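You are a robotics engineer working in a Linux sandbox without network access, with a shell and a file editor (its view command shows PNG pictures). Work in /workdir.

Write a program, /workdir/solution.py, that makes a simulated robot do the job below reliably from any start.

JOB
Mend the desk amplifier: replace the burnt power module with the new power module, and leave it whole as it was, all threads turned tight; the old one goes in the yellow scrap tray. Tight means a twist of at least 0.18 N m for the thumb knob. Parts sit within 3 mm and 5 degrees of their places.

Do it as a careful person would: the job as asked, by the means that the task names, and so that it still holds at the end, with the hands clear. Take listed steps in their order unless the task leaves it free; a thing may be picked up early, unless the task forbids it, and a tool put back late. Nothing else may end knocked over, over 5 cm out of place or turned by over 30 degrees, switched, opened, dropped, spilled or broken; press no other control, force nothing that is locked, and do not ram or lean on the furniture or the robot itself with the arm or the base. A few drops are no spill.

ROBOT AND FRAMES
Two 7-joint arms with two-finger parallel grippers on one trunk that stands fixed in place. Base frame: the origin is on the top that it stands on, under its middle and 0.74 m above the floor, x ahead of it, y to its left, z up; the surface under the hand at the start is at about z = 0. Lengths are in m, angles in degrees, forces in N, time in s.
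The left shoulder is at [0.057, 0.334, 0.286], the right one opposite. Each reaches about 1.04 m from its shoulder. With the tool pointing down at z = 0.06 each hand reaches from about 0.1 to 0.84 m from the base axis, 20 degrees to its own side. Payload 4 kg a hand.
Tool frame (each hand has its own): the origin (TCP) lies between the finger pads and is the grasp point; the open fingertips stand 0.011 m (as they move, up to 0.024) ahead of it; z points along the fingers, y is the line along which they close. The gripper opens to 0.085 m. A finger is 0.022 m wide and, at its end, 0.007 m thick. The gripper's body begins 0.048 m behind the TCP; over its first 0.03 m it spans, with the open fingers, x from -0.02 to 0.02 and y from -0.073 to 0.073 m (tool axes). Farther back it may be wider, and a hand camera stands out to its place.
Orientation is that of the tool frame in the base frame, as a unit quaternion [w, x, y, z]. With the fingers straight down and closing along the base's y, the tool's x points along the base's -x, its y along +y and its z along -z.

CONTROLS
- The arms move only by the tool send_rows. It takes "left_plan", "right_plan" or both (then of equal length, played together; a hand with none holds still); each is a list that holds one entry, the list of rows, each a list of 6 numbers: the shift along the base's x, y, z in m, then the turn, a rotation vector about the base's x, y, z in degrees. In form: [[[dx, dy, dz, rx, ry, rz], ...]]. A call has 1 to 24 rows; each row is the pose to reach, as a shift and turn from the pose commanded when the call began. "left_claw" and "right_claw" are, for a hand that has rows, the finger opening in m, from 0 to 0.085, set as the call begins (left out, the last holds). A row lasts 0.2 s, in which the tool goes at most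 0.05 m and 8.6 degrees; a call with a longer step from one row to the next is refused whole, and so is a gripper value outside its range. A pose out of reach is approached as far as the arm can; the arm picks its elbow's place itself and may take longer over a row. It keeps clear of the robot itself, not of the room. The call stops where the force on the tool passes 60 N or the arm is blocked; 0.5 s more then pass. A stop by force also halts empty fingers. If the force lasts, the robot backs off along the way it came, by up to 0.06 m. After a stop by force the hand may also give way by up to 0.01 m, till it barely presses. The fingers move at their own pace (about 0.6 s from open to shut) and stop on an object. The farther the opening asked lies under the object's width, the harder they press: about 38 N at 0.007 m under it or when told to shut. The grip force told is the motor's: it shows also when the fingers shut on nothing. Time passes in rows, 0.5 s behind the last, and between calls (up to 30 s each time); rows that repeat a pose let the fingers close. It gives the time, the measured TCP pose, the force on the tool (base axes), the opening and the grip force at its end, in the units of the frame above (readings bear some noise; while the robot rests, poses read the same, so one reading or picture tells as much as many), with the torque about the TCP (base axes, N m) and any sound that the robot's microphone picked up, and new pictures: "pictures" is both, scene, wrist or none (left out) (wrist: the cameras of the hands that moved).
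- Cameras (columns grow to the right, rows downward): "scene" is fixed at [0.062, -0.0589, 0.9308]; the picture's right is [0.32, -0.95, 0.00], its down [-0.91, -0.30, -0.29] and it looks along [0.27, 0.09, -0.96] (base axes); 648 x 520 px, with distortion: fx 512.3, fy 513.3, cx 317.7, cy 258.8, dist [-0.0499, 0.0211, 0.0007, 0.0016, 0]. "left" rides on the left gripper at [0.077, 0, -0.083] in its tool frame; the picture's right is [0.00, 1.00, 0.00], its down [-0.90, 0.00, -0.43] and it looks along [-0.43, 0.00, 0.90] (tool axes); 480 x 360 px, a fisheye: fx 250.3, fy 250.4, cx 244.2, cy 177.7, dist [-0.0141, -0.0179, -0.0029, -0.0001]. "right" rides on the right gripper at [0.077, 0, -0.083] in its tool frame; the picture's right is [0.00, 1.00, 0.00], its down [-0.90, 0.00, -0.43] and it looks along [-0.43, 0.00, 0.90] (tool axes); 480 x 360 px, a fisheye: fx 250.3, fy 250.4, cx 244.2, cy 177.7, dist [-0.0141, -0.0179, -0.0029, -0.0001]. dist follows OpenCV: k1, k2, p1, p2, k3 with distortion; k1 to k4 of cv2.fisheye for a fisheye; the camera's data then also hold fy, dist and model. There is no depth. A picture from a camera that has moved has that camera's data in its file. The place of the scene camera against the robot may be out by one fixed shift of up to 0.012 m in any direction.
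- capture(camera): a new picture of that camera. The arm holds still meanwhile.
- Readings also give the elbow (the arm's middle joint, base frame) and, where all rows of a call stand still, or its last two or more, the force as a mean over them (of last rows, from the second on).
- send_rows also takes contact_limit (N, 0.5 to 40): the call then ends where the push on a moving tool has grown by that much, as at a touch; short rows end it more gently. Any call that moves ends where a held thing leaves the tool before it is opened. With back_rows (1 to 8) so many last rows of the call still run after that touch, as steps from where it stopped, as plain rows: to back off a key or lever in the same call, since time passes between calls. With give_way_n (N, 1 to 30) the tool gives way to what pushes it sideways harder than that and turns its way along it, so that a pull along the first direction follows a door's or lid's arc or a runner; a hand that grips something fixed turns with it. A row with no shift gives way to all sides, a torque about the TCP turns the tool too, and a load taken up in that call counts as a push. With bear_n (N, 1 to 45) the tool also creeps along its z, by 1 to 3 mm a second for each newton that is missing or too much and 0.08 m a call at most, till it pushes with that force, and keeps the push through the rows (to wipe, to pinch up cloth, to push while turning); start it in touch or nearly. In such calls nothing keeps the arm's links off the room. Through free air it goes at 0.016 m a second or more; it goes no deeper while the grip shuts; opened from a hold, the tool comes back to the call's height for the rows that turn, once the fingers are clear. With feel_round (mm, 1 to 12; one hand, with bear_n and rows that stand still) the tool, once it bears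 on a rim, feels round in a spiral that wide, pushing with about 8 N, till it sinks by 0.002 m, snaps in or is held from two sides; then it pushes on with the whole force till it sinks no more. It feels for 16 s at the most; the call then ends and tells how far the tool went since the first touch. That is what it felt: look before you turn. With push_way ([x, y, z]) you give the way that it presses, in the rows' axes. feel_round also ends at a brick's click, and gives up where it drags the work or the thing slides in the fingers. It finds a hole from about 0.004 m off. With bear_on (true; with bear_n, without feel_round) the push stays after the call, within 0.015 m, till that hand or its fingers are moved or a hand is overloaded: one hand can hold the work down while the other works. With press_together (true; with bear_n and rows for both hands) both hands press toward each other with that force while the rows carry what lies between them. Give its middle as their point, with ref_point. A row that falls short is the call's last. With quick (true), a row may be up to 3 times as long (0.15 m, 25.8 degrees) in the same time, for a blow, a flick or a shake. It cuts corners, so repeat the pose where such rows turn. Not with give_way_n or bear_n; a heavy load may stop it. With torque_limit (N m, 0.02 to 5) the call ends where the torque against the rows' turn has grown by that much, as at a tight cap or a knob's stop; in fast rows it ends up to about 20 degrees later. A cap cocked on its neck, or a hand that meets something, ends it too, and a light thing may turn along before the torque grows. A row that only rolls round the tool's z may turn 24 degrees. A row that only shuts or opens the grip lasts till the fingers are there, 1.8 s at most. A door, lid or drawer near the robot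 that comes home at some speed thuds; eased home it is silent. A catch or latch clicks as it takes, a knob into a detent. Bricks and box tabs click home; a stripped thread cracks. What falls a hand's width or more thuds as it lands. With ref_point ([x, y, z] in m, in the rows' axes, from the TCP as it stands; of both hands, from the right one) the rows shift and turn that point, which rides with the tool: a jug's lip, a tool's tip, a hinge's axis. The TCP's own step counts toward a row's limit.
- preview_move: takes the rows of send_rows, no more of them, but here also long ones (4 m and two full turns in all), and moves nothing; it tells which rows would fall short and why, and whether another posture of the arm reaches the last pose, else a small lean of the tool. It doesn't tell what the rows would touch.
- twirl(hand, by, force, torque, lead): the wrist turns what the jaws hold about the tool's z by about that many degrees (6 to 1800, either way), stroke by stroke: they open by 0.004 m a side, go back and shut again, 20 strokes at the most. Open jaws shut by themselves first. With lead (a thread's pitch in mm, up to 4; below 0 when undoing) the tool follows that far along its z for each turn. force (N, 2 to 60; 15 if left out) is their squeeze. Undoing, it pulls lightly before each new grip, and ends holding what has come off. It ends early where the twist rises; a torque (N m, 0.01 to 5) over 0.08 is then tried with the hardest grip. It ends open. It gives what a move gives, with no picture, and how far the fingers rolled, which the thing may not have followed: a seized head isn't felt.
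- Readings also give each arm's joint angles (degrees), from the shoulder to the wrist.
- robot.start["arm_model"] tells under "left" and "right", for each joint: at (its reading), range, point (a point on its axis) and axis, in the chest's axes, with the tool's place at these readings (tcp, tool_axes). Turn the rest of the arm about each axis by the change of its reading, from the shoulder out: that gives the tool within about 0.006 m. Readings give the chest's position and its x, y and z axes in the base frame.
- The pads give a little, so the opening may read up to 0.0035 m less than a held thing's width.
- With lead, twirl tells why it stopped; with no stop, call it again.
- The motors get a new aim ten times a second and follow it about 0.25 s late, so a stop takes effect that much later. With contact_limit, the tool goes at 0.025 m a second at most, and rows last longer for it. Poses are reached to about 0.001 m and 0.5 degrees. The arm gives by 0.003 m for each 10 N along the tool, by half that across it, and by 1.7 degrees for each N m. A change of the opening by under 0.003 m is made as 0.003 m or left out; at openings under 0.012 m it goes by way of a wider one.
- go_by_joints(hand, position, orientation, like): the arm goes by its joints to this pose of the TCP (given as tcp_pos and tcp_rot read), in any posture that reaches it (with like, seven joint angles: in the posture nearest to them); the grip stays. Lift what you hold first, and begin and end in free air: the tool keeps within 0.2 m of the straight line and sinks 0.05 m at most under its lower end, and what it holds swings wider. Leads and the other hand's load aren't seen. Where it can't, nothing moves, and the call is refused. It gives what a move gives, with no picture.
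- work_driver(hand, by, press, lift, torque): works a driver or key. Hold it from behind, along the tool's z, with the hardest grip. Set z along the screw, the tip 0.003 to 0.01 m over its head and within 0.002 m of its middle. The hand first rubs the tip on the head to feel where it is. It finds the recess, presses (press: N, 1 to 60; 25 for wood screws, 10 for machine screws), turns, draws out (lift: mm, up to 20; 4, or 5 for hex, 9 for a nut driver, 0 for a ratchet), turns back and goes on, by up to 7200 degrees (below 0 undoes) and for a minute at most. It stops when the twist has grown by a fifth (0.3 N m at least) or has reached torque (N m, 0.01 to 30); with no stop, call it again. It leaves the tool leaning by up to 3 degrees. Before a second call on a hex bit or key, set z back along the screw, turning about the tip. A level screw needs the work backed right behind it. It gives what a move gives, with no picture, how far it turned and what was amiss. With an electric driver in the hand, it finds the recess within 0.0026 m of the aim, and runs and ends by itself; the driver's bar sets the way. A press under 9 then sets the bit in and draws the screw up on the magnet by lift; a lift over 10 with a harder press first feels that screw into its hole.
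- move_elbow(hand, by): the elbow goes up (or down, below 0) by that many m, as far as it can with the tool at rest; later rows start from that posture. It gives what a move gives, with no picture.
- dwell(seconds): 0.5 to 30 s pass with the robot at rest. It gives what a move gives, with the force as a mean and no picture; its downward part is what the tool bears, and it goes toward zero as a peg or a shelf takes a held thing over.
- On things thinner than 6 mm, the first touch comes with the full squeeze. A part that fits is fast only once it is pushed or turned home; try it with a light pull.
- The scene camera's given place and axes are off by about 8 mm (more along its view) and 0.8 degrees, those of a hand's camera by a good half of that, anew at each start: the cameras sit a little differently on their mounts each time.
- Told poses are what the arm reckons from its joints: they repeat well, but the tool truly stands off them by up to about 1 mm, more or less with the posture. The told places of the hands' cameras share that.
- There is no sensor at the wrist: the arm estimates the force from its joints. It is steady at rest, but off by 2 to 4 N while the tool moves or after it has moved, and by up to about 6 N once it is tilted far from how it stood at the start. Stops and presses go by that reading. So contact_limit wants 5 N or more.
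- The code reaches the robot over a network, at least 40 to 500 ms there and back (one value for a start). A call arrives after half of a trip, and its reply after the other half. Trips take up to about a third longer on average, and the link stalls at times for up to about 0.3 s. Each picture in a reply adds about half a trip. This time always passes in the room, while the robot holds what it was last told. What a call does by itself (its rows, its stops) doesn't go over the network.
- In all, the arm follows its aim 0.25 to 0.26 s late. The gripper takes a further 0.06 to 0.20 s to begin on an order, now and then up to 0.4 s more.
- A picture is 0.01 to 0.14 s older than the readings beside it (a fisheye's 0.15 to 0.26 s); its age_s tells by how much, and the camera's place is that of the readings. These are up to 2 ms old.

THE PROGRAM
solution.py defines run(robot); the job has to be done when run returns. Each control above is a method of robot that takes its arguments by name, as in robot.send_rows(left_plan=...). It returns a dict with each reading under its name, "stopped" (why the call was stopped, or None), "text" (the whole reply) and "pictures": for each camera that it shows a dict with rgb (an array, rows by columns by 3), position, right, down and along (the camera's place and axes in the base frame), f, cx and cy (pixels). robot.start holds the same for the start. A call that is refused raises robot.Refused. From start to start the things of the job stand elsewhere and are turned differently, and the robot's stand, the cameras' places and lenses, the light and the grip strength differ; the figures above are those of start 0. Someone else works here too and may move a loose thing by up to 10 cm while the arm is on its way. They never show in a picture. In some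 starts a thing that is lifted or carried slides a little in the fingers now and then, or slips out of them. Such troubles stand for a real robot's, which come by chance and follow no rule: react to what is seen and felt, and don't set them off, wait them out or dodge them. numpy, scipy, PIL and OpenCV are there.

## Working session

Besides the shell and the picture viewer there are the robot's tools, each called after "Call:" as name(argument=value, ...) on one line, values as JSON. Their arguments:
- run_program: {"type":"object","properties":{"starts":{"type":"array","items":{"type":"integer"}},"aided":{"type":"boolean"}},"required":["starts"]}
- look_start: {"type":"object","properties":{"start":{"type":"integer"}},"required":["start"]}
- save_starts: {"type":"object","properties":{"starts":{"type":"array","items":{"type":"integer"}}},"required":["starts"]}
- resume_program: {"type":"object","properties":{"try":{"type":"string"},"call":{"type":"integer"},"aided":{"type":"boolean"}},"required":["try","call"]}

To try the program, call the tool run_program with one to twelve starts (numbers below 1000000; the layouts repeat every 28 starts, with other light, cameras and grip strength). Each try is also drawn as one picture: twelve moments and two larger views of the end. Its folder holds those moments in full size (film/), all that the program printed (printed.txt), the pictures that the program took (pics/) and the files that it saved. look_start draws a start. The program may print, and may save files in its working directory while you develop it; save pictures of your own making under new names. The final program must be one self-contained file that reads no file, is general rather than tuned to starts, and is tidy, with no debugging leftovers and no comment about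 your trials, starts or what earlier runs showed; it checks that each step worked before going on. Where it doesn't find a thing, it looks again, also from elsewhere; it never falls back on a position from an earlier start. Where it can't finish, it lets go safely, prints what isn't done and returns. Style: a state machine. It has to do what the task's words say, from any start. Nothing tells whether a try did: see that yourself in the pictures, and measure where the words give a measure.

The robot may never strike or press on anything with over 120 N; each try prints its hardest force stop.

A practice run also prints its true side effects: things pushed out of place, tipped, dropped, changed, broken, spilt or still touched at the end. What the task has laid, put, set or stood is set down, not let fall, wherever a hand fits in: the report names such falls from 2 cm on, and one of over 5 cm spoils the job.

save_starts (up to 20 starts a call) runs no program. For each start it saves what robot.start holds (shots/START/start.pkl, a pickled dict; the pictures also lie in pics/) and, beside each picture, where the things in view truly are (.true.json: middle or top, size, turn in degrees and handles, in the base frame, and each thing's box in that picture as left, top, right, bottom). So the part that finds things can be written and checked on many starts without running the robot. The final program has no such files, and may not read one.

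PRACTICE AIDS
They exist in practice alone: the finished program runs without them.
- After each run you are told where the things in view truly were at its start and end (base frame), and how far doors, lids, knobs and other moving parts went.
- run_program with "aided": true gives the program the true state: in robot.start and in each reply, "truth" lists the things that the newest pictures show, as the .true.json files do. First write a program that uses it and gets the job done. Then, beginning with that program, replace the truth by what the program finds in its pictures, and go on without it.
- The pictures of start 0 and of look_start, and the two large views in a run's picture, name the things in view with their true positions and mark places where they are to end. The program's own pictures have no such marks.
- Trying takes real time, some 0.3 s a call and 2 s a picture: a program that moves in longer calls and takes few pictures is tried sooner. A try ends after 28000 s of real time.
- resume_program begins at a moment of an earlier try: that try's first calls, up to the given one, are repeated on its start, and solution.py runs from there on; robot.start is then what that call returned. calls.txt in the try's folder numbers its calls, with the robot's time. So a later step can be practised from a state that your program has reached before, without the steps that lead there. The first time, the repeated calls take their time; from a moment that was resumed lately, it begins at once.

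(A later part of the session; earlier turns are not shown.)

```bash
cd /workdir; cat dev/src/50_job.py
```

```text
# ---------------------------------------------------------------- the job

class State(Enum):
    SURVEY = "find the amplifier, the new module and the scrap tray"
    KNOB_OFF = "unscrew the thumb knob"
    LID_OFF = "take the lid off"
    OLD_OUT = "put the burnt module into the scrap tray"
    NEW_IN = "plug the new module in"
    LID_ON = "put the lid back on"
    KNOB_ON = "set the thumb knob on its stud"
    TIGHTEN = "turn the thumb knob tight"
    CLEAR = "draw the hands clear"
    DONE = "done"


class Job(Bench):
    """Each state is a method that does one step, checks it and names the next state."""

    TRIES = 16
    TIGHT = 0.30            # N m as the wrist estimates it; safely above the 0.18 N m that are asked for

    def __init__(self, robot):
        super().__init__(robot)
        self.tries = dict.fromkeys(State, 0)
        self.closed_pose = None     # the closed case looks alike end for end; this is the way round first assumed
        self.thread, self.done_up = 0.0, 0.0        # degrees that the knob took to come off, and has gone back on

    def run(self, state=State.SURVEY):
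        trouble = None
        while state is not State.DONE:
            self.tries[state] += 1
            if self.tries[state] > self.TRIES:
                return self.give_up(state)
            try:
                if trouble is not None:
                    self.recover(trouble)
                state, trouble = getattr(self, state.name.lower())(), None
            except Trouble as error:
                trouble = error
                print(f"While trying to {state.value}: {trouble}.")
                if isinstance(trouble, Missing):
                    self.tries[state] += self.TRIES // 2        # the whole search is only made twice
        print("The amplifier is mended.")

    def recover(self, trouble):
        """Draw back, empty the hands unless a thing has merely moved, and find again what is lost."""
        self.draw_back()
        if not isinstance(trouble, Moved):
            self.failures.update(self.last_hold)
            for hand in self.hands:
                if hand.load is not None:
                    self.put_aside(hand)
        for thing in self.room.things:
            if (thing.lost or thing.astray) and self.overviews:
                self.search(thing)
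        for thing in self.room.things:
            if thing.astray:
                self.shift(thing, self.free_spots(thing))

    def draw_back(self):
        for hand in self.hands:
            hand.rise(0.13 if hand.load is None else hand.pose[2, 3] + hand.load.lift())

    def give_up(self, state):
        """Say what is left, set down what is held, on a free spot or else right below, and draw back."""
        states = list(State)
        print("Not done: " + "; ".join(left.value for left in states[states.index(state):-2]) + ".")
        for hand in self.hands:
            for way_out in (self.put_aside, self.lay_down):
                if hand.load is not None:
                    self.attempt(self.draw_back)
                    self.attempt(way_out, hand)
        self.attempt(self.draw_back)
        self.attempt(self.clear)

    @staticmethod
    def attempt(action, *arguments):
        try:
            action(*arguments)
        except Trouble as trouble:
            print(f"While letting go: {trouble}.")

    @staticmethod
    def lay_down(hand):
        hand.lower(raised(hand.aim, -0.01 - hand.load.pose[2, 3]), 8)
        hand.let_go(hand.load.pose)

    # The states

    def survey(self):
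        for hand in self.hands:
            hand.park()
        lookout = self.LOOKOUTS[(self.tries[State.SURVEY] - 1) % len(self.LOOKOUTS)]
        for number, hand in enumerate(self.hands):
            if not hand.calibrated:
                views = self.look_round(hand, lookout, yaw=45 * number)
                if not self.notice(self.case, views):
                    raise Trouble("the amplifier was not seen")
                self.overviews += views
                for thing in (self.tray, self.new):
                    self.notice(thing, self.overviews)
                self.map_ground()
                self.calibrate(hand, views)
        for thing in (self.tray, self.new):
            if not self.notice(thing, self.overviews):
                self.search(thing)
        self.map_ground()
        return State.KNOB_OFF

    def knob_off(self):
        if self.knob.carrier is self.case:
            self.unscrew(KNOB_SEAT)
        if isinstance(self.knob.carrier, Hand):
            self.put_aside(self.knob.carrier)
        return State.LID_OFF

    def lid_off(self):
        if self.lid.carrier is self.case:
            self.closed_pose = self.case.pose
        if self.lid.carrier is not None:
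            self.put_aside(self.fetch(self.lid, self.free_spots(self.lid)))
        view = self.look_at(self.case)
        ways = [self.case.pose @ upright(yaw=half) for half in (0, 180)]
        shares = [share_tinted(view, placed(way, WINDINGS), YELLOW) for way in ways]
        if abs(shares[0] - shares[1]) < 0.25:
            raise Trouble("the transformer, which tells the ends of the case apart, was not seen")
        self.case.put(ways[np.argmax(shares)])
        return State.OLD_OUT

    def old_out(self):
        hand = self.fetch(self.old, self.tray_spots(), [self.tray])
        _, pose, stance = self.best_spot(hand, self.old, self.old.offset, self.tray_spots(), [self.tray])
        if pose is None:
            raise Trouble(f"the {hand.name} hand cannot reach the tray")
        spot = inverse(self.tray.pose) @ pose
        hand.travel(stance.posture)
        self.home_in(hand, self.tray, lambda: self.tray.pose @ spot @ inverse(self.old.offset),
                     [(0, self.old.lift(pose)), (0, 0.06)])
        self.set_down(hand, self.tray.pose @ spot, self.tray)
        return State.NEW_IN

    def new_in(self):
        hand = self.fit_in(self.new, MODULE_FITTING, [MODULE_SEAT])
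        for force in (18, 28):
            if "snap" not in hand.sounds:
                hand.lower(raised(hand.aim, -0.012), force, 0.0005)
        if "snap" not in hand.sounds:
            raise Trouble("the new module did not snap home")
        self.release(hand, MODULE_SEAT)
        return State.LID_ON

    def lid_on(self):
        seat = LID_SEAT @ upright(yaw=180 * (turned_apart(self.case.pose, self.closed_pose) > 90))
        self.release(self.fit_in(self.lid, LID_FITTING, [seat]), seat)
        return State.KNOB_ON

    def knob_on(self):
        seats = [THREAD_START @ upright(yaw=yaw) for yaw in range(0, 360, 45)]
        self.release(self.fit_in(self.knob, KNOB_FITTING, seats), THREAD_START)
        self.done_up = 0.0
        return State.TIGHTEN

    def tighten(self):
        """The knob is home once it has run down about as far as it ran up, and the twist has risen there."""
        hand = self.straddle_knob(self.knob.offset, 1)
        rolled, tight = hand.twirl("torque asked", self.thread + 360, by=900, force=20, lead=1.0, torque=self.TIGHT)
        self.done_up += rolled
        self.knob.put(raised(THREAD_START, max(-0.001 * self.done_up / 360, -0.0055)), self.case)
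        self.release_knob(hand)
        if tight and self.done_up > 0.75 * self.thread:
            return State.CLEAR
        if not tight and self.done_up < self.thread + 360:
            raise Trouble("the turning stopped before the knob was tight")
        print("The thumb knob did not run down its thread as it should; it comes off again.")
        self.unscrew(self.knob.offset)
        return State.KNOB_ON

    def clear(self):
        for hand in self.hands:
            hand.park()
        return State.DONE

    # Helpers of the states

    def release(self, hand, seat):
        """Leave the load on this seat on the amplifier, and see that it is there."""
        thing = hand.load
        hand.let_go(seat, self.case)
        hand.rise(0.135)
        self.confirm(hand, thing, 0.003)

    def release_knob(self, hand):
        hand.set_fingers(self.knob.grips[0].opening)
        hand.rise(0.135)
        self.track(hand, self.case)

    def unscrew(self, seat):
        """Turn the knob, which sits at that height, off its stud and lift it away."""
        hand, grip = self.straddle_knob(seat, -1), self.knob.grips[0]
        rolled, off = hand.twirl("come off", 4500, by=-1800, force=25, lead=-1.0)
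        self.thread = max(self.thread, rolled)
        if not off:
            self.release_knob(hand)
            raise Trouble("the thumb knob did not come off")
        hand.take(self.knob, grip, hand.pose @ inverse(grip.pose))
        self.lift_out(hand)

    def straddle_knob(self, seat, way):
        """Bring open fingers round the knob, which sits at that height on its stud; gives the hand."""
        grip = self.knob.grips[0]
        stances = {hand: hand.twirl_stance(self.case.pose @ seat @ grip.pose, LAST_LOOK, way,
                                           touching=[self.case], opening=grip.opening) for hand in self.hands}
        able = [hand for hand in self.hands if stances[hand].usable]
        if not able:
            raise Trouble("no arm has room to turn the thumb knob")
        hand = max(able, key=lambda hand: stances[hand].merit - hand.effort(stances[hand]))
        hand.set_fingers(grip.opening)
        hand.travel(stances[hand].posture)
        yaw = yaw_of(hand.aim)

        def goal():
            return upright(*(self.case.pose @ seat)[:3, 3], yaw) @ grip.pose

        self.home_in(hand, self.case, goal, [(0, LAST_LOOK)])
        self.come_down(hand, goal(), self.knob)
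        return hand


def run(robot):
    Job(robot).run()
```

```bash
cd /workdir; cat dev/src/22_things.py; cat tmp/a.py; cat dev/build.sh
```

```text
# ---------------------------------------------------------------- the things

MOST_LEAN = 62
ALONG_Y = np.array([0.0, 1.0, 0.0])
FINGER_CORNERS = (-0.011, 0, 0.0225), (0.011, 0, 0.0225)


@dataclass(eq=False)
class Colour:
    """How telling a colour is, and the ranges in which it is brighter, bluer and greener than the table, as logs."""
    weight: float
    ranges: list


@dataclass(eq=False)
class Grip:
    """The tool's pose in a thing's own frame, and the finger opening before and in the hold."""
    pose: np.ndarray
    opening: float
    width: float
    merit: float = 0.0


@dataclass(eq=False)
class Thing:
    """What a thing looks like, how it is held, and where it is."""
    name: str
    size: tuple                 # of the box that the arms keep out of
    parts: list                 # the solids that it is made of, from the foot up
    tint: tuple                 # mix of log colours that is 0 on the table and 1 or more on the thing
    level: float                # height at which that colour shows
    outline: np.ndarray
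    details: np.ndarray = field(default_factory=lambda: np.zeros((0, 11)))
    screens: list = ()          # the parts that can hide its own edges
    period: float = 180         # the least turn after which it looks the same; 0 if it is round
    grips: list = ()            # holds that serve for fitting it
    spare_grips: list = ()      # holds that only serve for shifting it
    rests: tuple = (0,)         # tilts about the fingers' closing line at which it may be let go on the table
    sides: tuple = ()           # tilts about its own y at which it lies on a side
    most_tilt: float = 180      # how far it may be found tipped
    least_agreement: float = 0.28   # with the pictures, for a fallen thing to count as found
    hover: float = 0.095        # the height of its foot at which it is carried
    stand_off: float = 0.0      # how far a hand that holds it must draw back to see beneath it
    carrier: object = None      # the thing or hand that it moves with
    offset: np.ndarray = field(default_factory=upright)     # its pose on the carrier, or else in the base frame
    lost: bool = True

    @property
    def edges(self):
        return np.vstack([self.outline, self.details])

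    @property
    def box(self):
        return Solid(self.size[0] / 2, self.size[1] / 2, (0, self.size[2]))

    @property
    def main_part(self):
        return max(self.parts, key=lambda part: part.colour.weight)

    @property
    def pose(self):
        return self.offset if self.carrier is None else self.carrier.pose @ self.offset

    @property
    def astray(self):
        """True if it lies loose, but not upright on the table."""
        return self.carrier is None and (tilt_of(self.pose) > 1 or self.pose[2, 3] > 0.001)

    @property
    def base(self):
        return self.carrier if isinstance(self.carrier, Thing) else self

    def put(self, offset, carrier=None):
        self.offset, self.carrier, self.lost = offset, carrier, False

    def seen_at(self, pose):
        """Take over a measured pose, with the turn nearest to the former one among those that look alike.

        A round thing that lies tipped is instead taken with its y level, since fingers close along that.
        """
        turn = wrapped(yaw_of(self.pose) - yaw_of(pose))
        if self.period:
            turn = self.period * round(turn / self.period)
        elif tilt_of(pose) > 1:
            turn = math.degrees(math.atan2(pose[2, 1], pose[2, 0]))
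        pose = pose @ upright(yaw=turn)
        self.lost = False
        self.base.put(pose if self.carrier is None else pose @ inverse(self.offset))

    def middle(self, pose):
        return placed(pose, (0, 0, self.size[2] / 2))

    def bottom(self, pose):
        """The height of its lowest point in that pose."""
        return min(placed(pose, part.corners)[:, 2].min() for part in self.parts)

    def above_table(self, pose):
        return raised(pose, max(0, -self.bottom(pose)))

    def lying(self, tilt, axis=ALONG_Y):
        """Its pose with that tilt, on the table and with its middle above the origin."""
        pose = twist([0, 0, 0, *tilt * axis])
        return upright(*-self.middle(pose)[:2], -self.bottom(pose)) @ pose

    def lift(self, pose=None):
        """How far it has to rise from this pose, or from where it is, to be carried."""
        return self.hover - self.bottom(self.pose if pose is None else pose)

    def ways_to_rest(self, offset):
        """Merits and poses in which a hand that holds it with that offset can lay it on the table at the origin."""
        closing, ways = unit(offset[1, :3] * [1, 1, 0]), []
        for tilt, axis in [(tilt, closing) for tilt in self.rests] + [(tilt, ALONG_Y) for tilt in self.sides]:
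            pose = self.lying(tilt, axis)
            tool = pose @ inverse(offset)
            fingers_level = abs(tool[2, 1]) < 0.35
            if lean_of(tool) < MOST_LEAN and fingers_level and placed(tool, FINGER_CORNERS)[:, 2].min() > -0.003:
                ways.append((-0.003 * abs(tilt) - 0.001 * lean_of(tool), pose))
        return best_first(ways)

    def footprint(self):
        """Points spread over its foot."""
        x, y = (np.linspace(-side / 2, side / 2, 2 + int(side / 0.015)) for side in self.size[:2])
        return np.stack(np.meshgrid(x, y, [0.0]), axis=-1).reshape(-1, 3)

    def balls(self, pose):
        """Balls along the rim of its foot, and one in its top."""
        half = np.array(self.size[:2]) / 2 - 0.005
        rim = rectangle(*half, 0.005, BRIGHT, spacing=0.015)[:, :3]
        corners = np.array([(1, 1, 0), (1, -1, 0), (-1, 1, 0), (-1, -1, 0)]) * [*half, 0] + [0, 0, 0.005]
        centres = placed(pose, np.vstack([rim, corners]))
        top = *placed(pose, self.parts[-1].middle), self.parts[-1].half.min()
        return np.vstack([np.column_stack([centres, np.full(len(centres), 0.005)]), top])


ACROSS_X, ACROSS_Y, ACROSS_Z = [(0, 0, 90), (0, 0, -90)], [(0, 0, 0), (0, 0, 180)], [(90, 0, 0), (-90, 0, 0)]


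def pinches(point, turns, width, leans=range(-180, 180, 15), merit=0.0):
    """Holds with the ends of the pads on either side of a point, the hand leaning every way about the closing line."""
    return [Grip(twist([*point, *turn]) @ FACE_DOWN @ twist([0, 0, 0, 0, lean, 0])
                 @ upright(x=aside, z=0.004 - fingertip_lead(width)), width + 0.014, width, merit - abs(aside))
            for turn in turns for lean in leans for aside in (0, -0.007, 0.007)]


def walls(x, y, height):
    """Four walls, each pair of them filling that range on either side of the middle."""
    return [wall for side in (-1, 1) for wall in (Solid(sorted(side * np.array(x)), y[1], (0, height)),
                                                  Solid(x[1], sorted(side * np.array(y)), (0, height)))]


YELLOW = (0.0, 1.4, -1.4)
LID_SEAT = upright(z=0.042)
KNOB_SEAT = upright(z=0.068)
THREAD_START = upright(z=0.0735)
MODULE_SEAT = upright(x=0.040, z=0.007)
WINDINGS = np.array([(x, y, 0.03) for x in (-0.056, -0.048, -0.04) for y in (-0.016, 0.016)])
TRAY_FLOOR = 0.004

BLACK = Colour(1.0, [(-9, -0.42), (-0.15, 0.32), (-0.2, 0.1)])
BLUE = Colour(1.0, [(-9, 9), (0.24, 9), (-0.15, 0.1)])
RED = Colour(1.0, [(-9, 9), (-9, 0.1), (-9, -0.1)])
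DARK = Colour(0.4, [(-9, -0.42), (-9, 9), (-0.2, 0.12)])
GREY = Colour(0.3, [(-9, 9), (0.05, 0.4), (-0.2, 0.12)])


def make_case():
    capacitors = [circle(0.0065, 0.0325, (-1.0, 0.0, 0.0), count=14, middle=(-0.004, y)) for y in (-0.034, 0.034)]
    parts = [Solid(0.072, 0.052, (0, 0.008)), Solid(0.004, 0.004, (0, 0.08), rounded=True),
             Solid((-0.066, -0.03), 0.024, (0, 0.04)), *walls((0.07, 0.072), (0.05, 0.064), 0.0493),
             *(Solid((-0.011, 0.003), (y - 0.007, y + 0.007), (0, 0.0325), rounded=True) for y in (-0.034, 0.034))]
    return Thing("amplifier", (0.15, 0.135, 0.082), parts, (-1.6, 1.2, -0.3), 0.045,
                 rectangle(0.0718, 0.0518, 0.0493, (1.0, 0.0, 0.0)), np.vstack(capacitors))


def make_lid():
    vents = [straight((side * 0.038, y, 0.0101), (side * 0.064, y, 0.0101), DARK_BLUE, LINE, spacing=0.006)
             for side in (-1, 1) for y in np.linspace(-0.036, 0.036, 10)]
    ridge = Solid(0.026, 0.045, (0.0095, 0.026), BLUE)
    parts = [Solid(0.069, 0.049, (0, 0.0065), BLUE), Solid(0.075, 0.055, (0.0065, 0.0095), BLUE), ridge]
    return Thing("lid", (0.15, 0.11, 0.026), parts, (-2.3, -0.3, 1.7), 0.013,
                 rectangle(0.075, 0.055, 0.0095, (1.0, 0.0, -0.85), drop=0.003), np.vstack(vents), screens=[ridge],
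                 grips=[Grip(pointing_down(z=0.0325, yaw=yaw), 0.075, 0.052) for yaw in (90, -90)],
                 spare_grips=pinches((0, 0, 0.018), ACROSS_X, 0.052, range(-30, 31, 15)),
                 most_tilt=60, hover=0.12, stand_off=0.055)


def make_knob():
    parts = [Solid(0.009, 0.009, (0, 0.0048), BLACK, True), Solid(0.0139, 0.0139, (0.0048, 0.014), BLACK, True)]
    yaws = range(0, 360, 45)
    return Thing("thumb knob", (0.028, 0.028, 0.014), parts, (-0.2, -0.2, -0.2), 0.011,
                 circle(0.0139, 0.014, (-0.3, 0.8, 0.5), drop=0.0092, count=36), circle(0.003, 0.014, BRIGHT, count=14),
                 period=0, grips=[Grip(pointing_down(z=0.0245, yaw=yaw), 0.05, 0.0272) for yaw in yaws],
                 spare_grips=pinches((0, 0, 0.007), [(0, 0, yaw) for yaw in yaws], 0.0272),
                 rests=(*range(-45, 46, 15), -90, 90, 180), sides=(90,), least_agreement=0.38)


def make_module(name, board, soot=()):
    fins = [straight((x, -0.017, 0.035), (x, 0.009, 0.035), BRIGHT, LINE, spacing=0.004)
            for x in np.linspace(-0.0142, 0.0142, 7)]
    capacitors = [circle(0.0032, 0.021, np.negative(BRIGHT), count=10, middle=(x, 0.019)) for x in (-0.011, 0.011)]
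    heat_sink = Solid(0.015, (-0.017, 0.009), (0.0106, 0.035), GREY)
    cans = [Solid((x - 0.004, x + 0.004), (0.015, 0.023), (0.0106, 0.021), DARK) for x in (-0.011, 0.011)]
    parts = [Solid((-0.0175, -0.0125), 0.018, (0, 0.009), DARK), Solid((0.0125, 0.0175), 0.0105, (0, 0.009), DARK),
             Solid(0.021, 0.027, (0.009, 0.0106), RED), *soot, *cans, heat_sink]
    spare_grips = pinches((0, -0.004, 0.0275), ACROSS_Y, 0.0258) + pinches((0, -0.004, 0.0275), ACROSS_X, 0.030)
    for point, turns, width in (((0, 0, 0.01), ACROSS_Y, 0.054), ((0, 0, 0.01), ACROSS_X, 0.042),
                                *(((x, -0.004, 0.0175), ACROSS_Z, 0.035) for x in (-0.011, 0.011)),
                                *(((x, -0.025, 0.0098), ACROSS_Z, 0.0016) for x in (-0.014, 0.014))):
        spare_grips += pinches(point, turns, width, merit=-0.05)
    return Thing(name, (0.042, 0.054, 0.035), parts, (4.0, -5.0, 1.0), 0.011,
                 rectangle(0.021, 0.027, 0.01, board, drop=0.0007), np.vstack(fins + capacitors), screens=[heat_sink],
                 period=360, grips=[Grip(pointing_down(y=-0.004, z=0.046, yaw=yaw), 0.046, 0.0258) for yaw in (0, 180)],
                 spare_grips=spare_grips, rests=(*range(-30, 31, 15), 180), sides=(-103, 103))


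def make_burnt_module():
    soot = Solid((-0.019, 0.011), (-0.003, 0.027), (0.0105, 0.0106), DARK, True)
    return make_module("burnt module", NOT_DARK_RED, [soot])


def make_tray():
    parts = [Solid(0.06, 0.05, (0, TRAY_FLOOR)), *walls((0.057, 0.06), (0.047, 0.05), 0.024)]
    return Thing("scrap tray", (0.12, 0.10, 0.04), parts, YELLOW, 0.02,
                 rectangle(0.0597, 0.0497, 0.024, (-0.3, -0.5, 1.0), drop=0.0045))


exec(open('/workdir/dev/mock.py').read().split("if __name__")[0])
rec=open('/workdir/dev/recorder.py').read(); import pickle as _pickle
exec(rec[rec.index('def _restore'):rec.index('def _wrap')])
class REC: pass
L=pickle.load(open('runs/035_start33/log.pkl','rb'))
r=Fake(5); r.start=L[0]['rep']; j=r.job=_restore(Job(r),'022_start33','OLD_OUT')
e=[e for e in L if e.get('job')][-1]; named={x.name:x for x in [*j.room.things,*j.hands]}
for n,(off,car,lost) in e['job']['things'].items(): named[n].put(off,named.get(car))
j.link.reply=[e['rep'] for e in L if 'left_tcp_pos' in e['rep']][-1]
h=j.hands[0]; t=h.load; print(h.posture,h.other.posture, h.pose)
pose,st=j.best_rest(h,t,t.offset,j.free_spots(t),t.ways_to_rest(t.offset)); print(pose,st,lean_of(pose@inverse(t.offset)))
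print(h.gaps(np.linspace(h.posture,st.posture,15),h.other.posture))
print(h.plan(st.posture))
#!/bin/bash
cd /workdir
if [ "$1" = final ]; then cat dev/src/*.py > solution.py; else cat dev/src/*.py dev/recorder.py $@ > solution.py; fi
python3 -c "import ast,sys; ast.parse(open('/workdir/solution.py').read())" && wc -l solution.py
```

```bash
cd /workdir; cat dev/src/20_view.py dev/src/24_find.py dev/src/26_fallen.py
```

```text
# ---------------------------------------------------------------- seeing

def hidden_by(eye, points, pose, solids, margin=0.0):
    """Which points the solids, taken as boxes in the pose's frame, hide from the eye."""
    back = inverse(pose)
    start = placed(back, eye)
    ray = placed(back, points) - start
    ray[np.abs(ray) < 1e-9] = 1e-9
    hidden = np.zeros(len(ray), bool)
    for solid in solids:
        a, b = (solid.low - margin - start) / ray, (solid.high + margin - start) / ray
        enter, leave = np.minimum(a, b).max(axis=1), np.maximum(a, b).min(axis=1)
        hidden |= (enter < leave) & (enter < 0.995) & (leave > 0)
    return hidden


class View:
    """A picture from a hand's fisheye camera."""

    def __init__(self, picture, hand):
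        self.hand, self.tool = hand, hand.pose
        self.rgb = np.asarray(picture["rgb"], np.float32)
        self.focal = np.array([picture["f"], picture["fy"]])
        self.centre = np.array([picture["cx"], picture["cy"]])
        self.bend = picture["dist"]
        half, tip = hand.opening / 2, fingertip_lead(hand.opening)
        self.gripper = [Solid((-0.04, 0.028), 0.06, (-0.2, -0.048))]
        for side in (-1, 1):
            for x, inner, outer, front in ((0.014, -0.003, 0.011, 0.002), (0.02, -0.001, 0.02, -0.025),
                                           (0.022, -0.001, 0.075 - half, -0.04)):
                y = sorted((side * (half + inner), side * (half + outer)))
                self.gripper.append(Solid(x, y, (-0.08, tip + front)))
        self.load = hand.load
        self.load_pose = None if hand.load is None else hand.load.pose

    @property
    def camera(self):
        return self.tool @ self.hand.lens

    def pixels(self, points, camera=None):
        x, y, z = placed(inverse(self.camera if camera is None else camera), points).T
        off_axis = np.maximum(np.hypot(x, y), 1e-9)
        angle = np.arctan2(off_axis, z)
        radius = angle * (1 + sum(k * angle ** (2 * n + 2) for n, k in enumerate(self.bend)))
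        return self.centre + self.focal * np.column_stack([x, y]) * (radius / off_axis)[:, None]

    def shows(self, points, owner=None):
        """Which points are in the picture, and not behind the gripper or a load other than their owner."""
        camera, spots = self.camera, self.pixels(points)
        height, width = self.rgb.shape[:2]
        seen = np.all((spots > 4) & (spots < [width - 5, height - 5]), axis=1)
        seen &= unit(points - camera[:3, 3]) @ camera[:3, 2] > math.cos(math.radians(56))
        seen &= ~hidden_by(camera[:3, 3], points, self.tool, self.gripper)
        if self.load not in (None, owner):
            seen &= ~hidden_by(camera[:3, 3], points, self.load_pose, self.load.parts, 0.002)
        return seen

    def colours(self, spots):
        """Colours at a two-dimensional array of picture places."""
        return cv2.remap(self.rgb, spots.astype(np.float32), None, cv2.INTER_CUBIC, borderMode=cv2.BORDER_REPLICATE)


STEP, LINE = 0, 1
BRIGHT, DARK_BLUE = (0.7, 0.3, 0.0), (0.0, -0.4, -0.6)
NOT_RED, NOT_DARK_RED = (-1.0, 0.8, 0.2), (-0.6, 1.0, 0.0)


def marks(points, outward, colour, kind=STEP, drop=0.0):
    """Rows that describe an edge: where it runs, and that this mix of colours rises outward or peaks on it.

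    With a drop the edge is that of a wall so high: seen from outside, the wall's foot makes the outline.
    """
    points = np.asarray(points, float)
    rest = np.broadcast_to([*colour, kind, drop], (len(points), 5))
    return np.hstack([points, np.broadcast_to(outward, points.shape), rest])


def straight(a, b, colour, kind=STEP, drop=0.0, spacing=0.003):
    """An edge from a to b; outward is to its right, seen from above."""
    way = np.subtract(b, a)
    count = max(2, round(np.linalg.norm(way) / spacing))
    points = a + way * np.linspace(0.5 / count, 1 - 0.5 / count, count)[:, None]
    return marks(points, unit(np.cross(way, [0, 0, 1])), colour, kind, drop)


def rectangle(half_x, half_y, z, colour, kind=STEP, drop=0.0, spacing=0.003, middle=(0, 0)):
    corners = np.array([(1, -1, 0), (1, 1, 0), (-1, 1, 0), (-1, -1, 0)]) * [half_x, half_y, 0] + [*middle, z]
    ends = [(a + 0.002 * unit(b - a), b - 0.002 * unit(b - a)) for a, b in zip(corners, np.roll(corners, -1, 0))]
    return np.vstack([straight(a, b, colour, kind, drop, spacing) for a, b in ends])


def circle(radius, z, colour, drop=0.0, count=24, middle=(0, 0)):
    angles = np.linspace(0, 2 * np.pi, count, endpoint=False)
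    outward = np.column_stack([np.cos(angles), np.sin(angles), np.zeros(count)])
    return marks(radius * outward + [*middle, z], outward, colour, drop=drop)


@dataclass
class Match:
    """Edge points of a thing, and where a picture shows them."""
    view: View
    points: np.ndarray
    spots: np.ndarray
    normals: np.ndarray
    expected: int

    def misses(self, pose, camera=None):
        return np.sum((self.view.pixels(placed(pose, self.points), camera) - self.spots) * self.normals, axis=1)


def support_of(misses, matches):
    """The share of the edge points in view that lie where they should."""
    return np.sum(np.abs(misses) < 0.9) / max(sum(match.expected for match in matches), 12)


def match_edges(view, thing, edges, pose, reach):
    """Search the picture across each edge, up to reach pixels from where the pose puts it."""
    eye = view.camera[:3, 3]
    points, outward = edges[:, :3].copy(), edges[:, 3:6]
    facing = np.sum((placed(inverse(pose), eye) - points) * outward, axis=1) > 0
    points[:, 2] -= edges[:, 10] * facing
    world = placed(pose, points)
    seen = view.shows(world, thing) & ~hidden_by(eye, world, pose, thing.screens)
    edges, points, outward, world = edges[seen], points[seen], outward[seen], world[seen]
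    if not len(points):
        return Match(view, points, np.zeros((0, 2)), np.zeros((0, 2)), 0)
    spots = view.pixels(world)
    along = unit(view.pixels(placed(pose, points + 5e-4 * np.cross([0, 0, 1], outward))) - spots)
    normals = along[:, ::-1] * [1, -1]
    normals *= np.sign(np.sum((view.pixels(placed(pose, points + 5e-4 * outward)) - spots) * normals, axis=1))[:, None]
    taps = np.arange(-3.5, 3.6, 0.5)
    offsets = np.arange(-reach - 4, reach + 4.1, 0.5)
    across = spots[:, None] + offsets[:, None] * normals[:, None]
    colours = sum(view.colours(across + shift * along[:, None]) for shift in (-1.2, 0, 1.2)) / 3
    windows = np.lib.stride_tricks.sliding_window_view(np.einsum("nkc,nc->nk", colours, edges[:, 6:9]), len(taps), 1)
    bell = np.exp(-taps ** 2 / 2)
    step, line = taps * bell, (1 - taps ** 2) * bell
    line -= line.mean()
    kernels = np.array([2 * kernel / np.abs(kernel).sum() for kernel in (step, line)])
    response = np.einsum("nkt,nt->nk", windows, kernels[edges[:, 9].astype(int)])
    offsets = offsets[len(taps) // 2 + 1:-(len(taps) // 2 + 1)]
    before, middle, after = response[:, :-2], response[:, 1:-1], response[:, 2:]
    peaks = np.where((middle > before) & (middle >= after), middle, 0) * np.exp(-(offsets / reach) ** 2)
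    pick = np.arange(len(points)), peaks.argmax(axis=1)
    found = (peaks[pick] > 0) & (middle[pick] > 1.5 + 0.025 * colours.mean(axis=(1, 2)))
    curve = np.minimum(before[pick] - 2 * middle[pick] + after[pick], -1e-6)
    offset = offsets[pick[1]] + 0.25 * (before[pick] - after[pick]) / curve
    return Match(view, points[found], (spots + offset[:, None] * normals)[found], normals[found], len(points))


def solve_robustly(misses, spread, scale, guess=None):
    """Parameters that bring the misses (pixels) to zero; they are expected within spread of zero."""
    spread = np.asarray(spread, float)
    units = np.zeros(len(spread)) if guess is None else guess / spread
    now = misses(units * spread)
    slopes = np.column_stack([(misses((units + 1e-3 * row) * spread) - now) * 1e3 for row in np.eye(len(spread))])
    base = now - slopes @ units
    for width in scale * np.array([8, 4, 2, 1, 1, 1]):
        weights = 1 / (1 + ((base + slopes @ units) / width) ** 2) ** 2
        weighted = slopes.T * weights
        units = np.linalg.solve(weighted @ slopes + np.eye(len(spread)), -weighted @ base)
    return units * spread


ON_GROUND = (0.03, 0.03, 1e-5, 1e-3, 1e-3, 30)
ROUGHLY_ON_GROUND = (0.03, 0.03, 0.008, 0.6, 0.6, 30)
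WIDE, NARROW = (10, 5, 2.5, 1.5), (3, 2, 1.5)       # pixels to search, round after round


def fit_pose(views, thing, pose, spread, reaches, pivot=None, step=(0,) * 6):
    """Refine a thing's pose on its edges; gives the pose and the share of edges that bear it out.

    The spread tells how freely it may shift along and turn about the pivot's axes; the search begins a step away.
    """
    pivot = levelled(pose, pose[2, 3]) if pivot is None else pivot
    rest = inverse(pivot) @ pose

    def moved(by):
        return pivot @ twist(by) @ rest

    def misses(by):
        trial = moved(by)
        return np.concatenate([match.misses(trial) for match in matches])

    step = np.array(step, float)
    for reach in reaches:
        edges = thing.outline if reach > 3 else thing.edges
        matches = [match_edges(view, thing, edges, moved(step), reach) for view in views]
        step = solve_robustly(misses, spread, 0.4 * reach, step)
    return moved(step), support_of(misses(step), matches)


def fit_lens(thing, stations):
    """How the camera truly sits on the hand, and the share of edges that bear it out.

    Each station is a rough pose of the thing, and views of it between which the hand only turned about its axis.
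    """
    lens = stations[0][1][0].hand.lens
    spread = [0.006] * 3 + [0.6] * 3 + [0.02, 0.02, 5e-4, 0.2, 0.2, 10] * len(stations)
    numbers, matches = [], []
    for number, (pose, views) in enumerate(stations):
        for view in views:
            own = fit_pose([view], thing, pose, ROUGHLY_ON_GROUND, (14, 8, 4, 2.5))[0]
            numbers.append(number)
            matches.append(match_edges(view, thing, thing.edges, own, 1.5))

    def misses(values):
        trial = lens @ twist(values[:6])
        poses = [pose @ twist(step) for (pose, _), step in zip(stations, values[6:].reshape(-1, 6))]
        return np.concatenate([match.misses(poses[number], match.view.tool @ trial)
                               for number, match in zip(numbers, matches)])

    values = None
    for scale in (6, 1.5, 0.7):
        values = solve_robustly(misses, spread, scale, values)
    return lens @ twist(values[:6]), support_of(misses(values), matches)


# ---------------------------------------------------------------- finding

class Grid:
    """Square cells over a part of the table."""

    def __init__(self, middle, half, cell):
        self.cell = cell
        x, y = (centre + np.arange(-reach, reach, cell) for centre, reach in zip(middle, half))
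        self.points = np.stack(np.meshgrid(x, y, [0.0], indexing="ij"), axis=-1)[:, :, 0]

    def project(self, view, height):
        """The view's log colours at the cells, lifted to that height, and which cells it shows."""
        points = self.points.reshape(-1, 3) + [0, 0, height]
        colours = view.colours(view.pixels(points).reshape(*self.points.shape[:2], 2))
        return log_colour(colours), view.shows(points).reshape(self.points.shape[:2])

    def covered_by(self, pose, size, margin=0.0):
        return np.all(np.abs(placed(inverse(pose), self.points)[..., :2]) < np.array(size[:2]) / 2 + margin, axis=2)

    def read(self, values, points):
        index = np.rint((points[..., :2] - self.points[0, 0, :2]) / self.cell).astype(int)
        index = np.clip(index, 0, np.array(values.shape) - 1)
        return values[index[..., 0], index[..., 1]]


WORK_AREA = Grid((0.17, 0.0), (0.15, 0.3), 0.01)
GROUND = Grid((0.2, 0.0), (0.36, 0.48), 0.003)


def log_colour(colours):
    return np.log(np.maximum(colours, 0) + 8)


def table_colour(view):
    """The log colour of the bare table: the brighter part of what the view shows of the work area."""
    logs, seen = WORK_AREA.project(view, 0.0)
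    logs = logs[seen] if seen.sum() > 60 else log_colour(view.rgb[:180:6, ::6]).reshape(-1, 3)
    brightness = logs.mean(axis=1)
    low, high = np.percentile(brightness, [45, 85])
    return np.median(logs[(brightness >= low) & (brightness <= high)], axis=0)


def template(thing, yaw, cell):
    """Weights that reward the thing's colour on its foot and any other in a band around it."""
    half = np.array(thing.size[:2]) / 2 if thing.period == 0 else np.abs(thing.outline[:, :2]).max(axis=0)
    band = 0.008 + 0.15 * half.min()
    count = int(np.hypot(*(half + band)) / cell)
    steps = np.arange(-count, count + 1) * cell
    points = placed(upright(yaw=-yaw), np.stack(np.meshgrid(steps, steps, [0.0], indexing="ij"), axis=-1)[:, :, 0])
    if thing.period == 0:
        beyond = np.linalg.norm(points, axis=2) - half[0]
    else:
        beyond = (np.abs(points[..., :2]) - half).max(axis=2)
    inside, around = beyond < 0, (beyond > 0.001) & (beyond < band)
    return np.float32(0.5 * inside / inside.sum() - 0.5 * around / around.sum())


def likely_poses(thing, views, grid, height, barred, count=4):
    """The places where the colours best fit the thing's shape, each with a score of at most 1."""
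    total, seen_by = 0.0, 0
    for view in views:
        logs, seen = grid.project(view, height + thing.level)
        total = total + seen * (2 * np.clip((logs - table_colour(view)) @ thing.tint, 0, 1) - 1)
        seen_by = seen_by + seen
    likeness = np.float32(total / np.maximum(seen_by, 1))
    yaws = np.arange(0, 180, 6) if thing.period else [0]
    scores = np.array([cv2.filter2D(likeness, -1, template(thing, yaw, grid.cell), borderType=cv2.BORDER_CONSTANT)
                       for yaw in yaws])
    best = np.where(barred, -1, scores.max(axis=0))
    for _ in range(count):
        cell = np.unravel_index(best.argmax(), best.shape)
        if best[cell] < 0.12:
            return
        yield upright(*grid.points[cell][:2], height, yaws[scores[:, cell[0], cell[1]].argmax()]), best[cell]
        best[np.linalg.norm(grid.points - grid.points[cell], axis=2) < 0.7 * thing.size[0]] = -1


def share_tinted(view, points, tint):
    """The share of the points that are in view and have that tint."""
    logs = log_colour(view.colours(view.pixels(points)[None])[0]) - table_colour(view)
    return float(np.mean(np.clip(logs @ tint, 0, 1) * view.shows(points)))


def share_shown(view, thing, pose):
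    return view.shows(placed(pose, thing.edges[:, :3])).mean()


def fit_near(thing, view, guess, turns=(0,)):
    """The best fit near the guess, tried with these turns; height and tilt stay as they are."""
    spread = ON_GROUND if view.hand.calibrated else ROUGHLY_ON_GROUND
    fits = [fit_pose([view], thing, guess @ upright(yaw=turn), spread, reaches)
            for turn in turns for reaches in (WIDE, NARROW)]
    pose, support = max(fits, key=lambda fit: fit[1] - 2e-4 * turned_apart(fit[0], guess))
    return slid_to(guess, pose), support


def turns_to_try(thing):
    """Colour alone gives the turn of a small thing only roughly, and not which end is which."""
    return [turn + half for turn in (0, -20, 20, 90) for half in (0, 180)] if thing.period == 360 else [0]


def find(thing, views, grid, height, barred):
    """The pose at which these views show the thing standing at that height, and the share of edges for it."""
    best, best_merit = (None, 0.0), 0.0
    for guess, score in likely_poses(thing, views, grid, height, barred):
        shares = [share_shown(view, thing, guess) for view in views]
        for index in np.argsort(shares)[::-1][:4]:
            if shares[index] > 0.45:
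                pose, support = fit_near(thing, views[index], guess, turns_to_try(thing))
                merit = score + support * math.sqrt(shares[index])
                if apart(pose, guess) < 0.025 and support > 0.55 and merit > best_merit:
                    best, best_merit = (pose, support), merit
    return best


IN_FINGERS = (3e-4, 2e-4, 0.004, 0.3, 2.0, 0.3)
PADS = upright(z=0.017)


def fit_load(view, thing, gripped):
    """The offset in the tool of a thing that was gripped with that offset and may since have slid and tipped."""
    fits = [fit_pose([view], thing, view.tool @ gripped, IN_FINGERS, NARROW, view.tool @ PADS, (0, 0, slide, 0, 0, 0))
            for slide in np.arange(-0.002, 0.0125, 0.002)]
    pose, support = max(fits, key=lambda fit: fit[1] - 10 * np.linalg.norm(fit[0][:3, 3] - thing.pose[:3, 3]))
    return inverse(view.tool) @ pose, support


def open_ground(views, things):
    """For each cell of GROUND, its distance to the nearest spot not seen to be bare table or one of the things."""
    known = np.any([GROUND.covered_by(thing.pose, thing.size, 0.03) for thing in things], axis=0)
    bare = known.copy()
    disc = cv2.getStructuringElement(cv2.MORPH_ELLIPSE, (7, 7))
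    for view in views:
        logs, seen = GROUND.project(view, 0.0)
        logs = cv2.GaussianBlur(logs - table_colour(view), (0, 0), 0.7).astype(np.float32)
        brightness = logs.mean(axis=2)
        plain = np.abs(logs - brightness[..., None]).max(axis=2) < 0.06
        plain &= cv2.morphologyEx(brightness, cv2.MORPH_GRADIENT, np.ones((3, 3))) < 0.11
        plain &= brightness > -0.8
        labels = cv2.connectedComponents(cv2.erode(np.uint8(plain & seen | known), disc), connectivity=4)[1]
        bare |= cv2.dilate(np.uint8(np.isin(labels, labels[known & (labels > 0)])), disc) > 0
    inside, outside = (cv2.distanceTransform(np.uint8(mask), cv2.DIST_L2, 5) for mask in (bare, ~bare))
    return (inside - outside) * GROUND.cell


# ---------------------------------------------------------------- finding what has fallen

SHADES = np.array([(1 / 3, 1 / 3, 1 / 3), (-1, 0, 1), (-0.5, 1, -0.5)])
SHADE_BLUR = np.array([0.2, 0.06, 0.06])
DEEPEST_SHADOW = -0.75
ANY_WAY, ALONG_TABLE = np.ones(6), np.array([1, 1, 0, 0, 0, 1])


def likeness(view, grid, height, colour, others):
    """How well the cells have that colour at that height, from its weight down to minus that.

    It is 0 where the view does not show a cell, or where a part of another thing accounts for the colour.
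    """
    logs, seen = grid.project(view, height)
    shades = (logs - table_colour(view)) @ SHADES.T
    light = cv2.morphologyEx(shades[..., 0], cv2.MORPH_CLOSE, np.ones([1 + 2 * int(0.018 / grid.cell)] * 2))
    shades[..., 0] -= np.maximum(light, DEEPEST_SHADOW)
    low, high = np.transpose(colour.ranges)
    within = np.clip((np.minimum(shades - low, high - shades) / SHADE_BLUR).min(axis=2), -1, 1)
    for other in others:
        eye, points = view.camera[:3, 3], grid.points[within > 0] + [0, 0, height]
        alike = [part for part in other.parts if part.colour is colour]
        within[within > 0] *= ~hidden_by(eye, 2 * points - eye, other.pose, alike, 0.003)
    return np.float32(colour.weight * within * seen)


def likely_spots(thing, views, barred, others, count=3):
    """Places at any height where the views agree that the thing's main colour stands out."""
    heights, width = np.arange(0.01, 0.09, 0.012), 0.33 * thing.size[0] / GROUND.cell
    scores = []
    for height in heights:
        maps = np.maximum([likeness(view, GROUND, height, thing.main_part.colour, others) for view in views], 0)
        agreed = np.median(maps, axis=0) + maps.min(axis=0)
        scores.append(cv2.GaussianBlur(agreed, (0, 0), width) - cv2.GaussianBlur(agreed, (0, 0), 2 * width))
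    scores = np.where(barred, 0, scores)
    for _ in range(count):
        level, *cell = np.unravel_index(scores.argmax(), scores.shape)
        if scores.max() > 0.01:
            yield GROUND.points[tuple(cell)] + [0, 0, heights[level]]
        scores[:, np.linalg.norm(GROUND.points - GROUND.points[tuple(cell)], axis=2) < 0.8 * thing.size[0]] = 0


class Overlay:
    """Finds a thing's pose near a spot by painting its parts into the views until they agree best."""

    def __init__(self, thing, views, spot, others):
        self.thing, self.spot, self.others = thing, spot, others
        self.grid = Grid(spot[:2], [0.8 * thing.size[0] + 0.02] * 2, 0.0005 + 0.01 * thing.size[0])
        self.eyes = np.array([view.camera[:3, 3] for view in views])
        self.maps = [[likeness(view, self.grid, spot[2], part.colour, others) for part in thing.parts]
                     for view in views]
        self.chance = np.random.default_rng(0)

    def painted(self, pose):
        """For each view, the number of the part that shows in each cell, counted from 1."""
        hulls = []
        for part in self.thing.parts:
            rays = placed(pose, part.corners) - self.eyes[:, None]
            points = self.eyes[:, None] + rays * (self.spot[2] - self.eyes[:, None, 2:]) / rays[..., 2:]
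            hulls.append(np.int32(16 * (points - self.grid.points[0, 0])[..., 1::-1] / self.grid.cell))
        for number, height in enumerate(placed(inverse(pose), self.eyes)[:, 2]):
            canvas = np.zeros(self.grid.points.shape[:2], np.uint8)
            for index in range(len(hulls))[::1 if height > 0.01 else -1]:
                cv2.fillConvexPoly(canvas, cv2.convexHull(hulls[index][number]), index + 1, shift=4)
            yield canvas

    def gain(self, pose):
        """The sum of the likenesses under the painted parts."""
        return sum(np.choose(canvas, [0, *maps]).sum() for canvas, maps in zip(self.painted(pose), self.maps))

    def agreement(self, pose):
        """The share of the greatest gain that this pose has, less the share of its surroundings in the main colour."""
        weights = np.array([0, *(part.colour.weight for part in self.thing.parts)])
        most, around = 1e-9, []
        for canvas, maps in zip(self.painted(pose), self.maps):
            main = maps[self.thing.parts.index(self.thing.main_part)]
            most += weights[canvas].sum()
            around.append(main[(cv2.dilate(canvas, np.ones((13, 13))) > 0) & (canvas == 0)])
        return self.gain(pose) / most - np.mean(np.concatenate([[0], *around]) > 0)

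    def improved(self, poses, freedom):
        """Better the poses by random steps, ever smaller ones on ever fewer; gives the best gain and its pose."""
        rated = [(self.gain(pose), pose) for pose in poses if tilt_of(pose) <= self.thing.most_tilt]
        full_step = freedom * np.repeat([0.004 + 0.05 * self.thing.size[0], 14], 3)
        for keep, steps, scale in ((60, 30, 1.0), (16, 70, 0.5), (5, 120, 0.25), (2, 200, 0.1)):
            rated = best_first(rated)[:keep]
            for number in list(range(len(rated))) * steps:
                pose = rated[number][1]
                step = scale * full_step * self.chance.normal(size=6) * (self.chance.random(6) < 0.5)
                pivot = upright(*self.thing.middle(pose))
                trial = self.thing.above_table(pivot @ twist(step) @ inverse(pivot) @ pose)
                if tilt_of(trial) <= self.thing.most_tilt:
                    rated[number] = best_first([rated[number], (self.gain(trial), trial)])[0]
        return best_first(rated)[0]

    def best_pose(self):
        """The pose that agrees best, or one at rest on the bare table that does nearly as well."""
        thing, to_middle = self.thing, upright(z=-self.thing.size[2] / 2)
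        turns = self.chance.normal(size=(2400, 4))
        turns[::4, :2] *= 0.05
        guesses = [frame(self.chance.normal(self.spot, 0.006), axes) @ to_middle
                   for axes in Rotation.from_quat(turns).as_matrix()]
        gain, pose = self.improved(map(thing.above_table, guesses), ANY_WAY)
        x, y, _ = thing.middle(pose)
        if all(other.box.distance((x, y, 0.003), other.pose) > 0 for other in self.others):
            guesses = [upright(x, y, 0, yaw_of(pose) + turn) @ thing.lying(tilt)
                       for turn in range(0, 360, 90) for tilt in (0, 180, *thing.sides)]
            resting_gain, resting = self.improved(guesses, ALONG_TABLE)
            pose = resting if resting_gain > 0.88 * gain else pose
        return pose


def find_fallen(thing, views, spots, others):
    """Poses for a thing that lies anyhow near these spots, the best first; far from its last place, fewer count."""
    rated = []
    for pose in (Overlay(thing, views, spot, others).best_pose() for spot in spots):
        agreement = Overlay(thing, views, thing.middle(pose), others).agreement(pose)
        rated.append((agreement / (1 + min(apart(pose, thing.pose), 0.25)), pose))
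    return [pose for merit, pose in best_first(rated) if merit > thing.least_agreement]
```

```bash
cd /workdir; cat dev/sub.py; time python3 tmp/a.py 2>&1 | tail -40
```

```text
def sub(f,a,b,n=1):
    f='/workdir/dev/'+f if f.endswith('.py') and not f[0].isdigit() else [p for p in __import__('glob').glob('/workdir/dev/src/%s*.py'%f)][0]
    s=open(f).read(); assert s.count(a)>=1,(f,a); open(f,'w').write(s.replace(a,b) if n==0 else s.replace(a,b,n))
[ 51.2  34.5  -3.2  95.9 -16.3  49.4 106.6] [  3.1 -25.    0.   69.9   1.1  70.1  61.7] [[-0.843 -0.507 -0.182  0.287]
 [-0.482  0.861 -0.162 -0.104]
 [ 0.239 -0.049 -0.97   0.129]
 [ 0.     0.     0.     1.   ]]
[[-0.75   0.5    0.433  0.12 ]
 [-0.433 -0.866  0.249  0.2  ]
 [ 0.5   -0.001  0.866  0.009]
 [ 0.     0.     0.     1.   ]] Stance(merit=np.float64(0.039474004838497556), gap=np.float64(0.010047435796646416), posture=array([145.202,  41.021,  31.156, 134.811,  14.249,  58.21 ,  25.352])) 57.72788571305034
[[ 0.21   0.296  0.063  0.04   0.077]
 [ 0.225  0.297  0.063  0.006  0.112]
 [ 0.239  0.301  0.063 -0.008  0.119]
 [ 0.25   0.307  0.063 -0.019  0.079]
 [ 0.259  0.305  0.039 -0.035  0.043]
 [ 0.266  0.307  0.023 -0.026  0.025]
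 [ 0.27   0.314  0.006 -0.011  0.01 ]
 [ 0.271  0.324 -0.021 -0.006 -0.023]
 [ 0.269  0.338 -0.029  0.009 -0.025]
 [ 0.264  0.354 -0.019  0.021 -0.019]
 [ 0.256  0.374 -0.045  0.03  -0.008]
 [ 0.245  0.395 -0.078  0.038 -0.01 ]
 [ 0.232  0.419 -0.052  0.05  -0.006]
 [ 0.216  0.444 -0.02   0.062 -0.01 ]
 [ 0.197  0.47   0.01   0.074 -0.018]]
Traceback (most recent call last):
  File "/workdir/tmp/a.py", line 13, in <module>
    print(h.plan(st.posture))
          ~~~~~~^^^^^^^^^^^^
  File "<string>", line 1180, in plan
Trouble: the left arm has no free way
real	0m1.522s
user	0m1.672s
sys	0m0.056s
```

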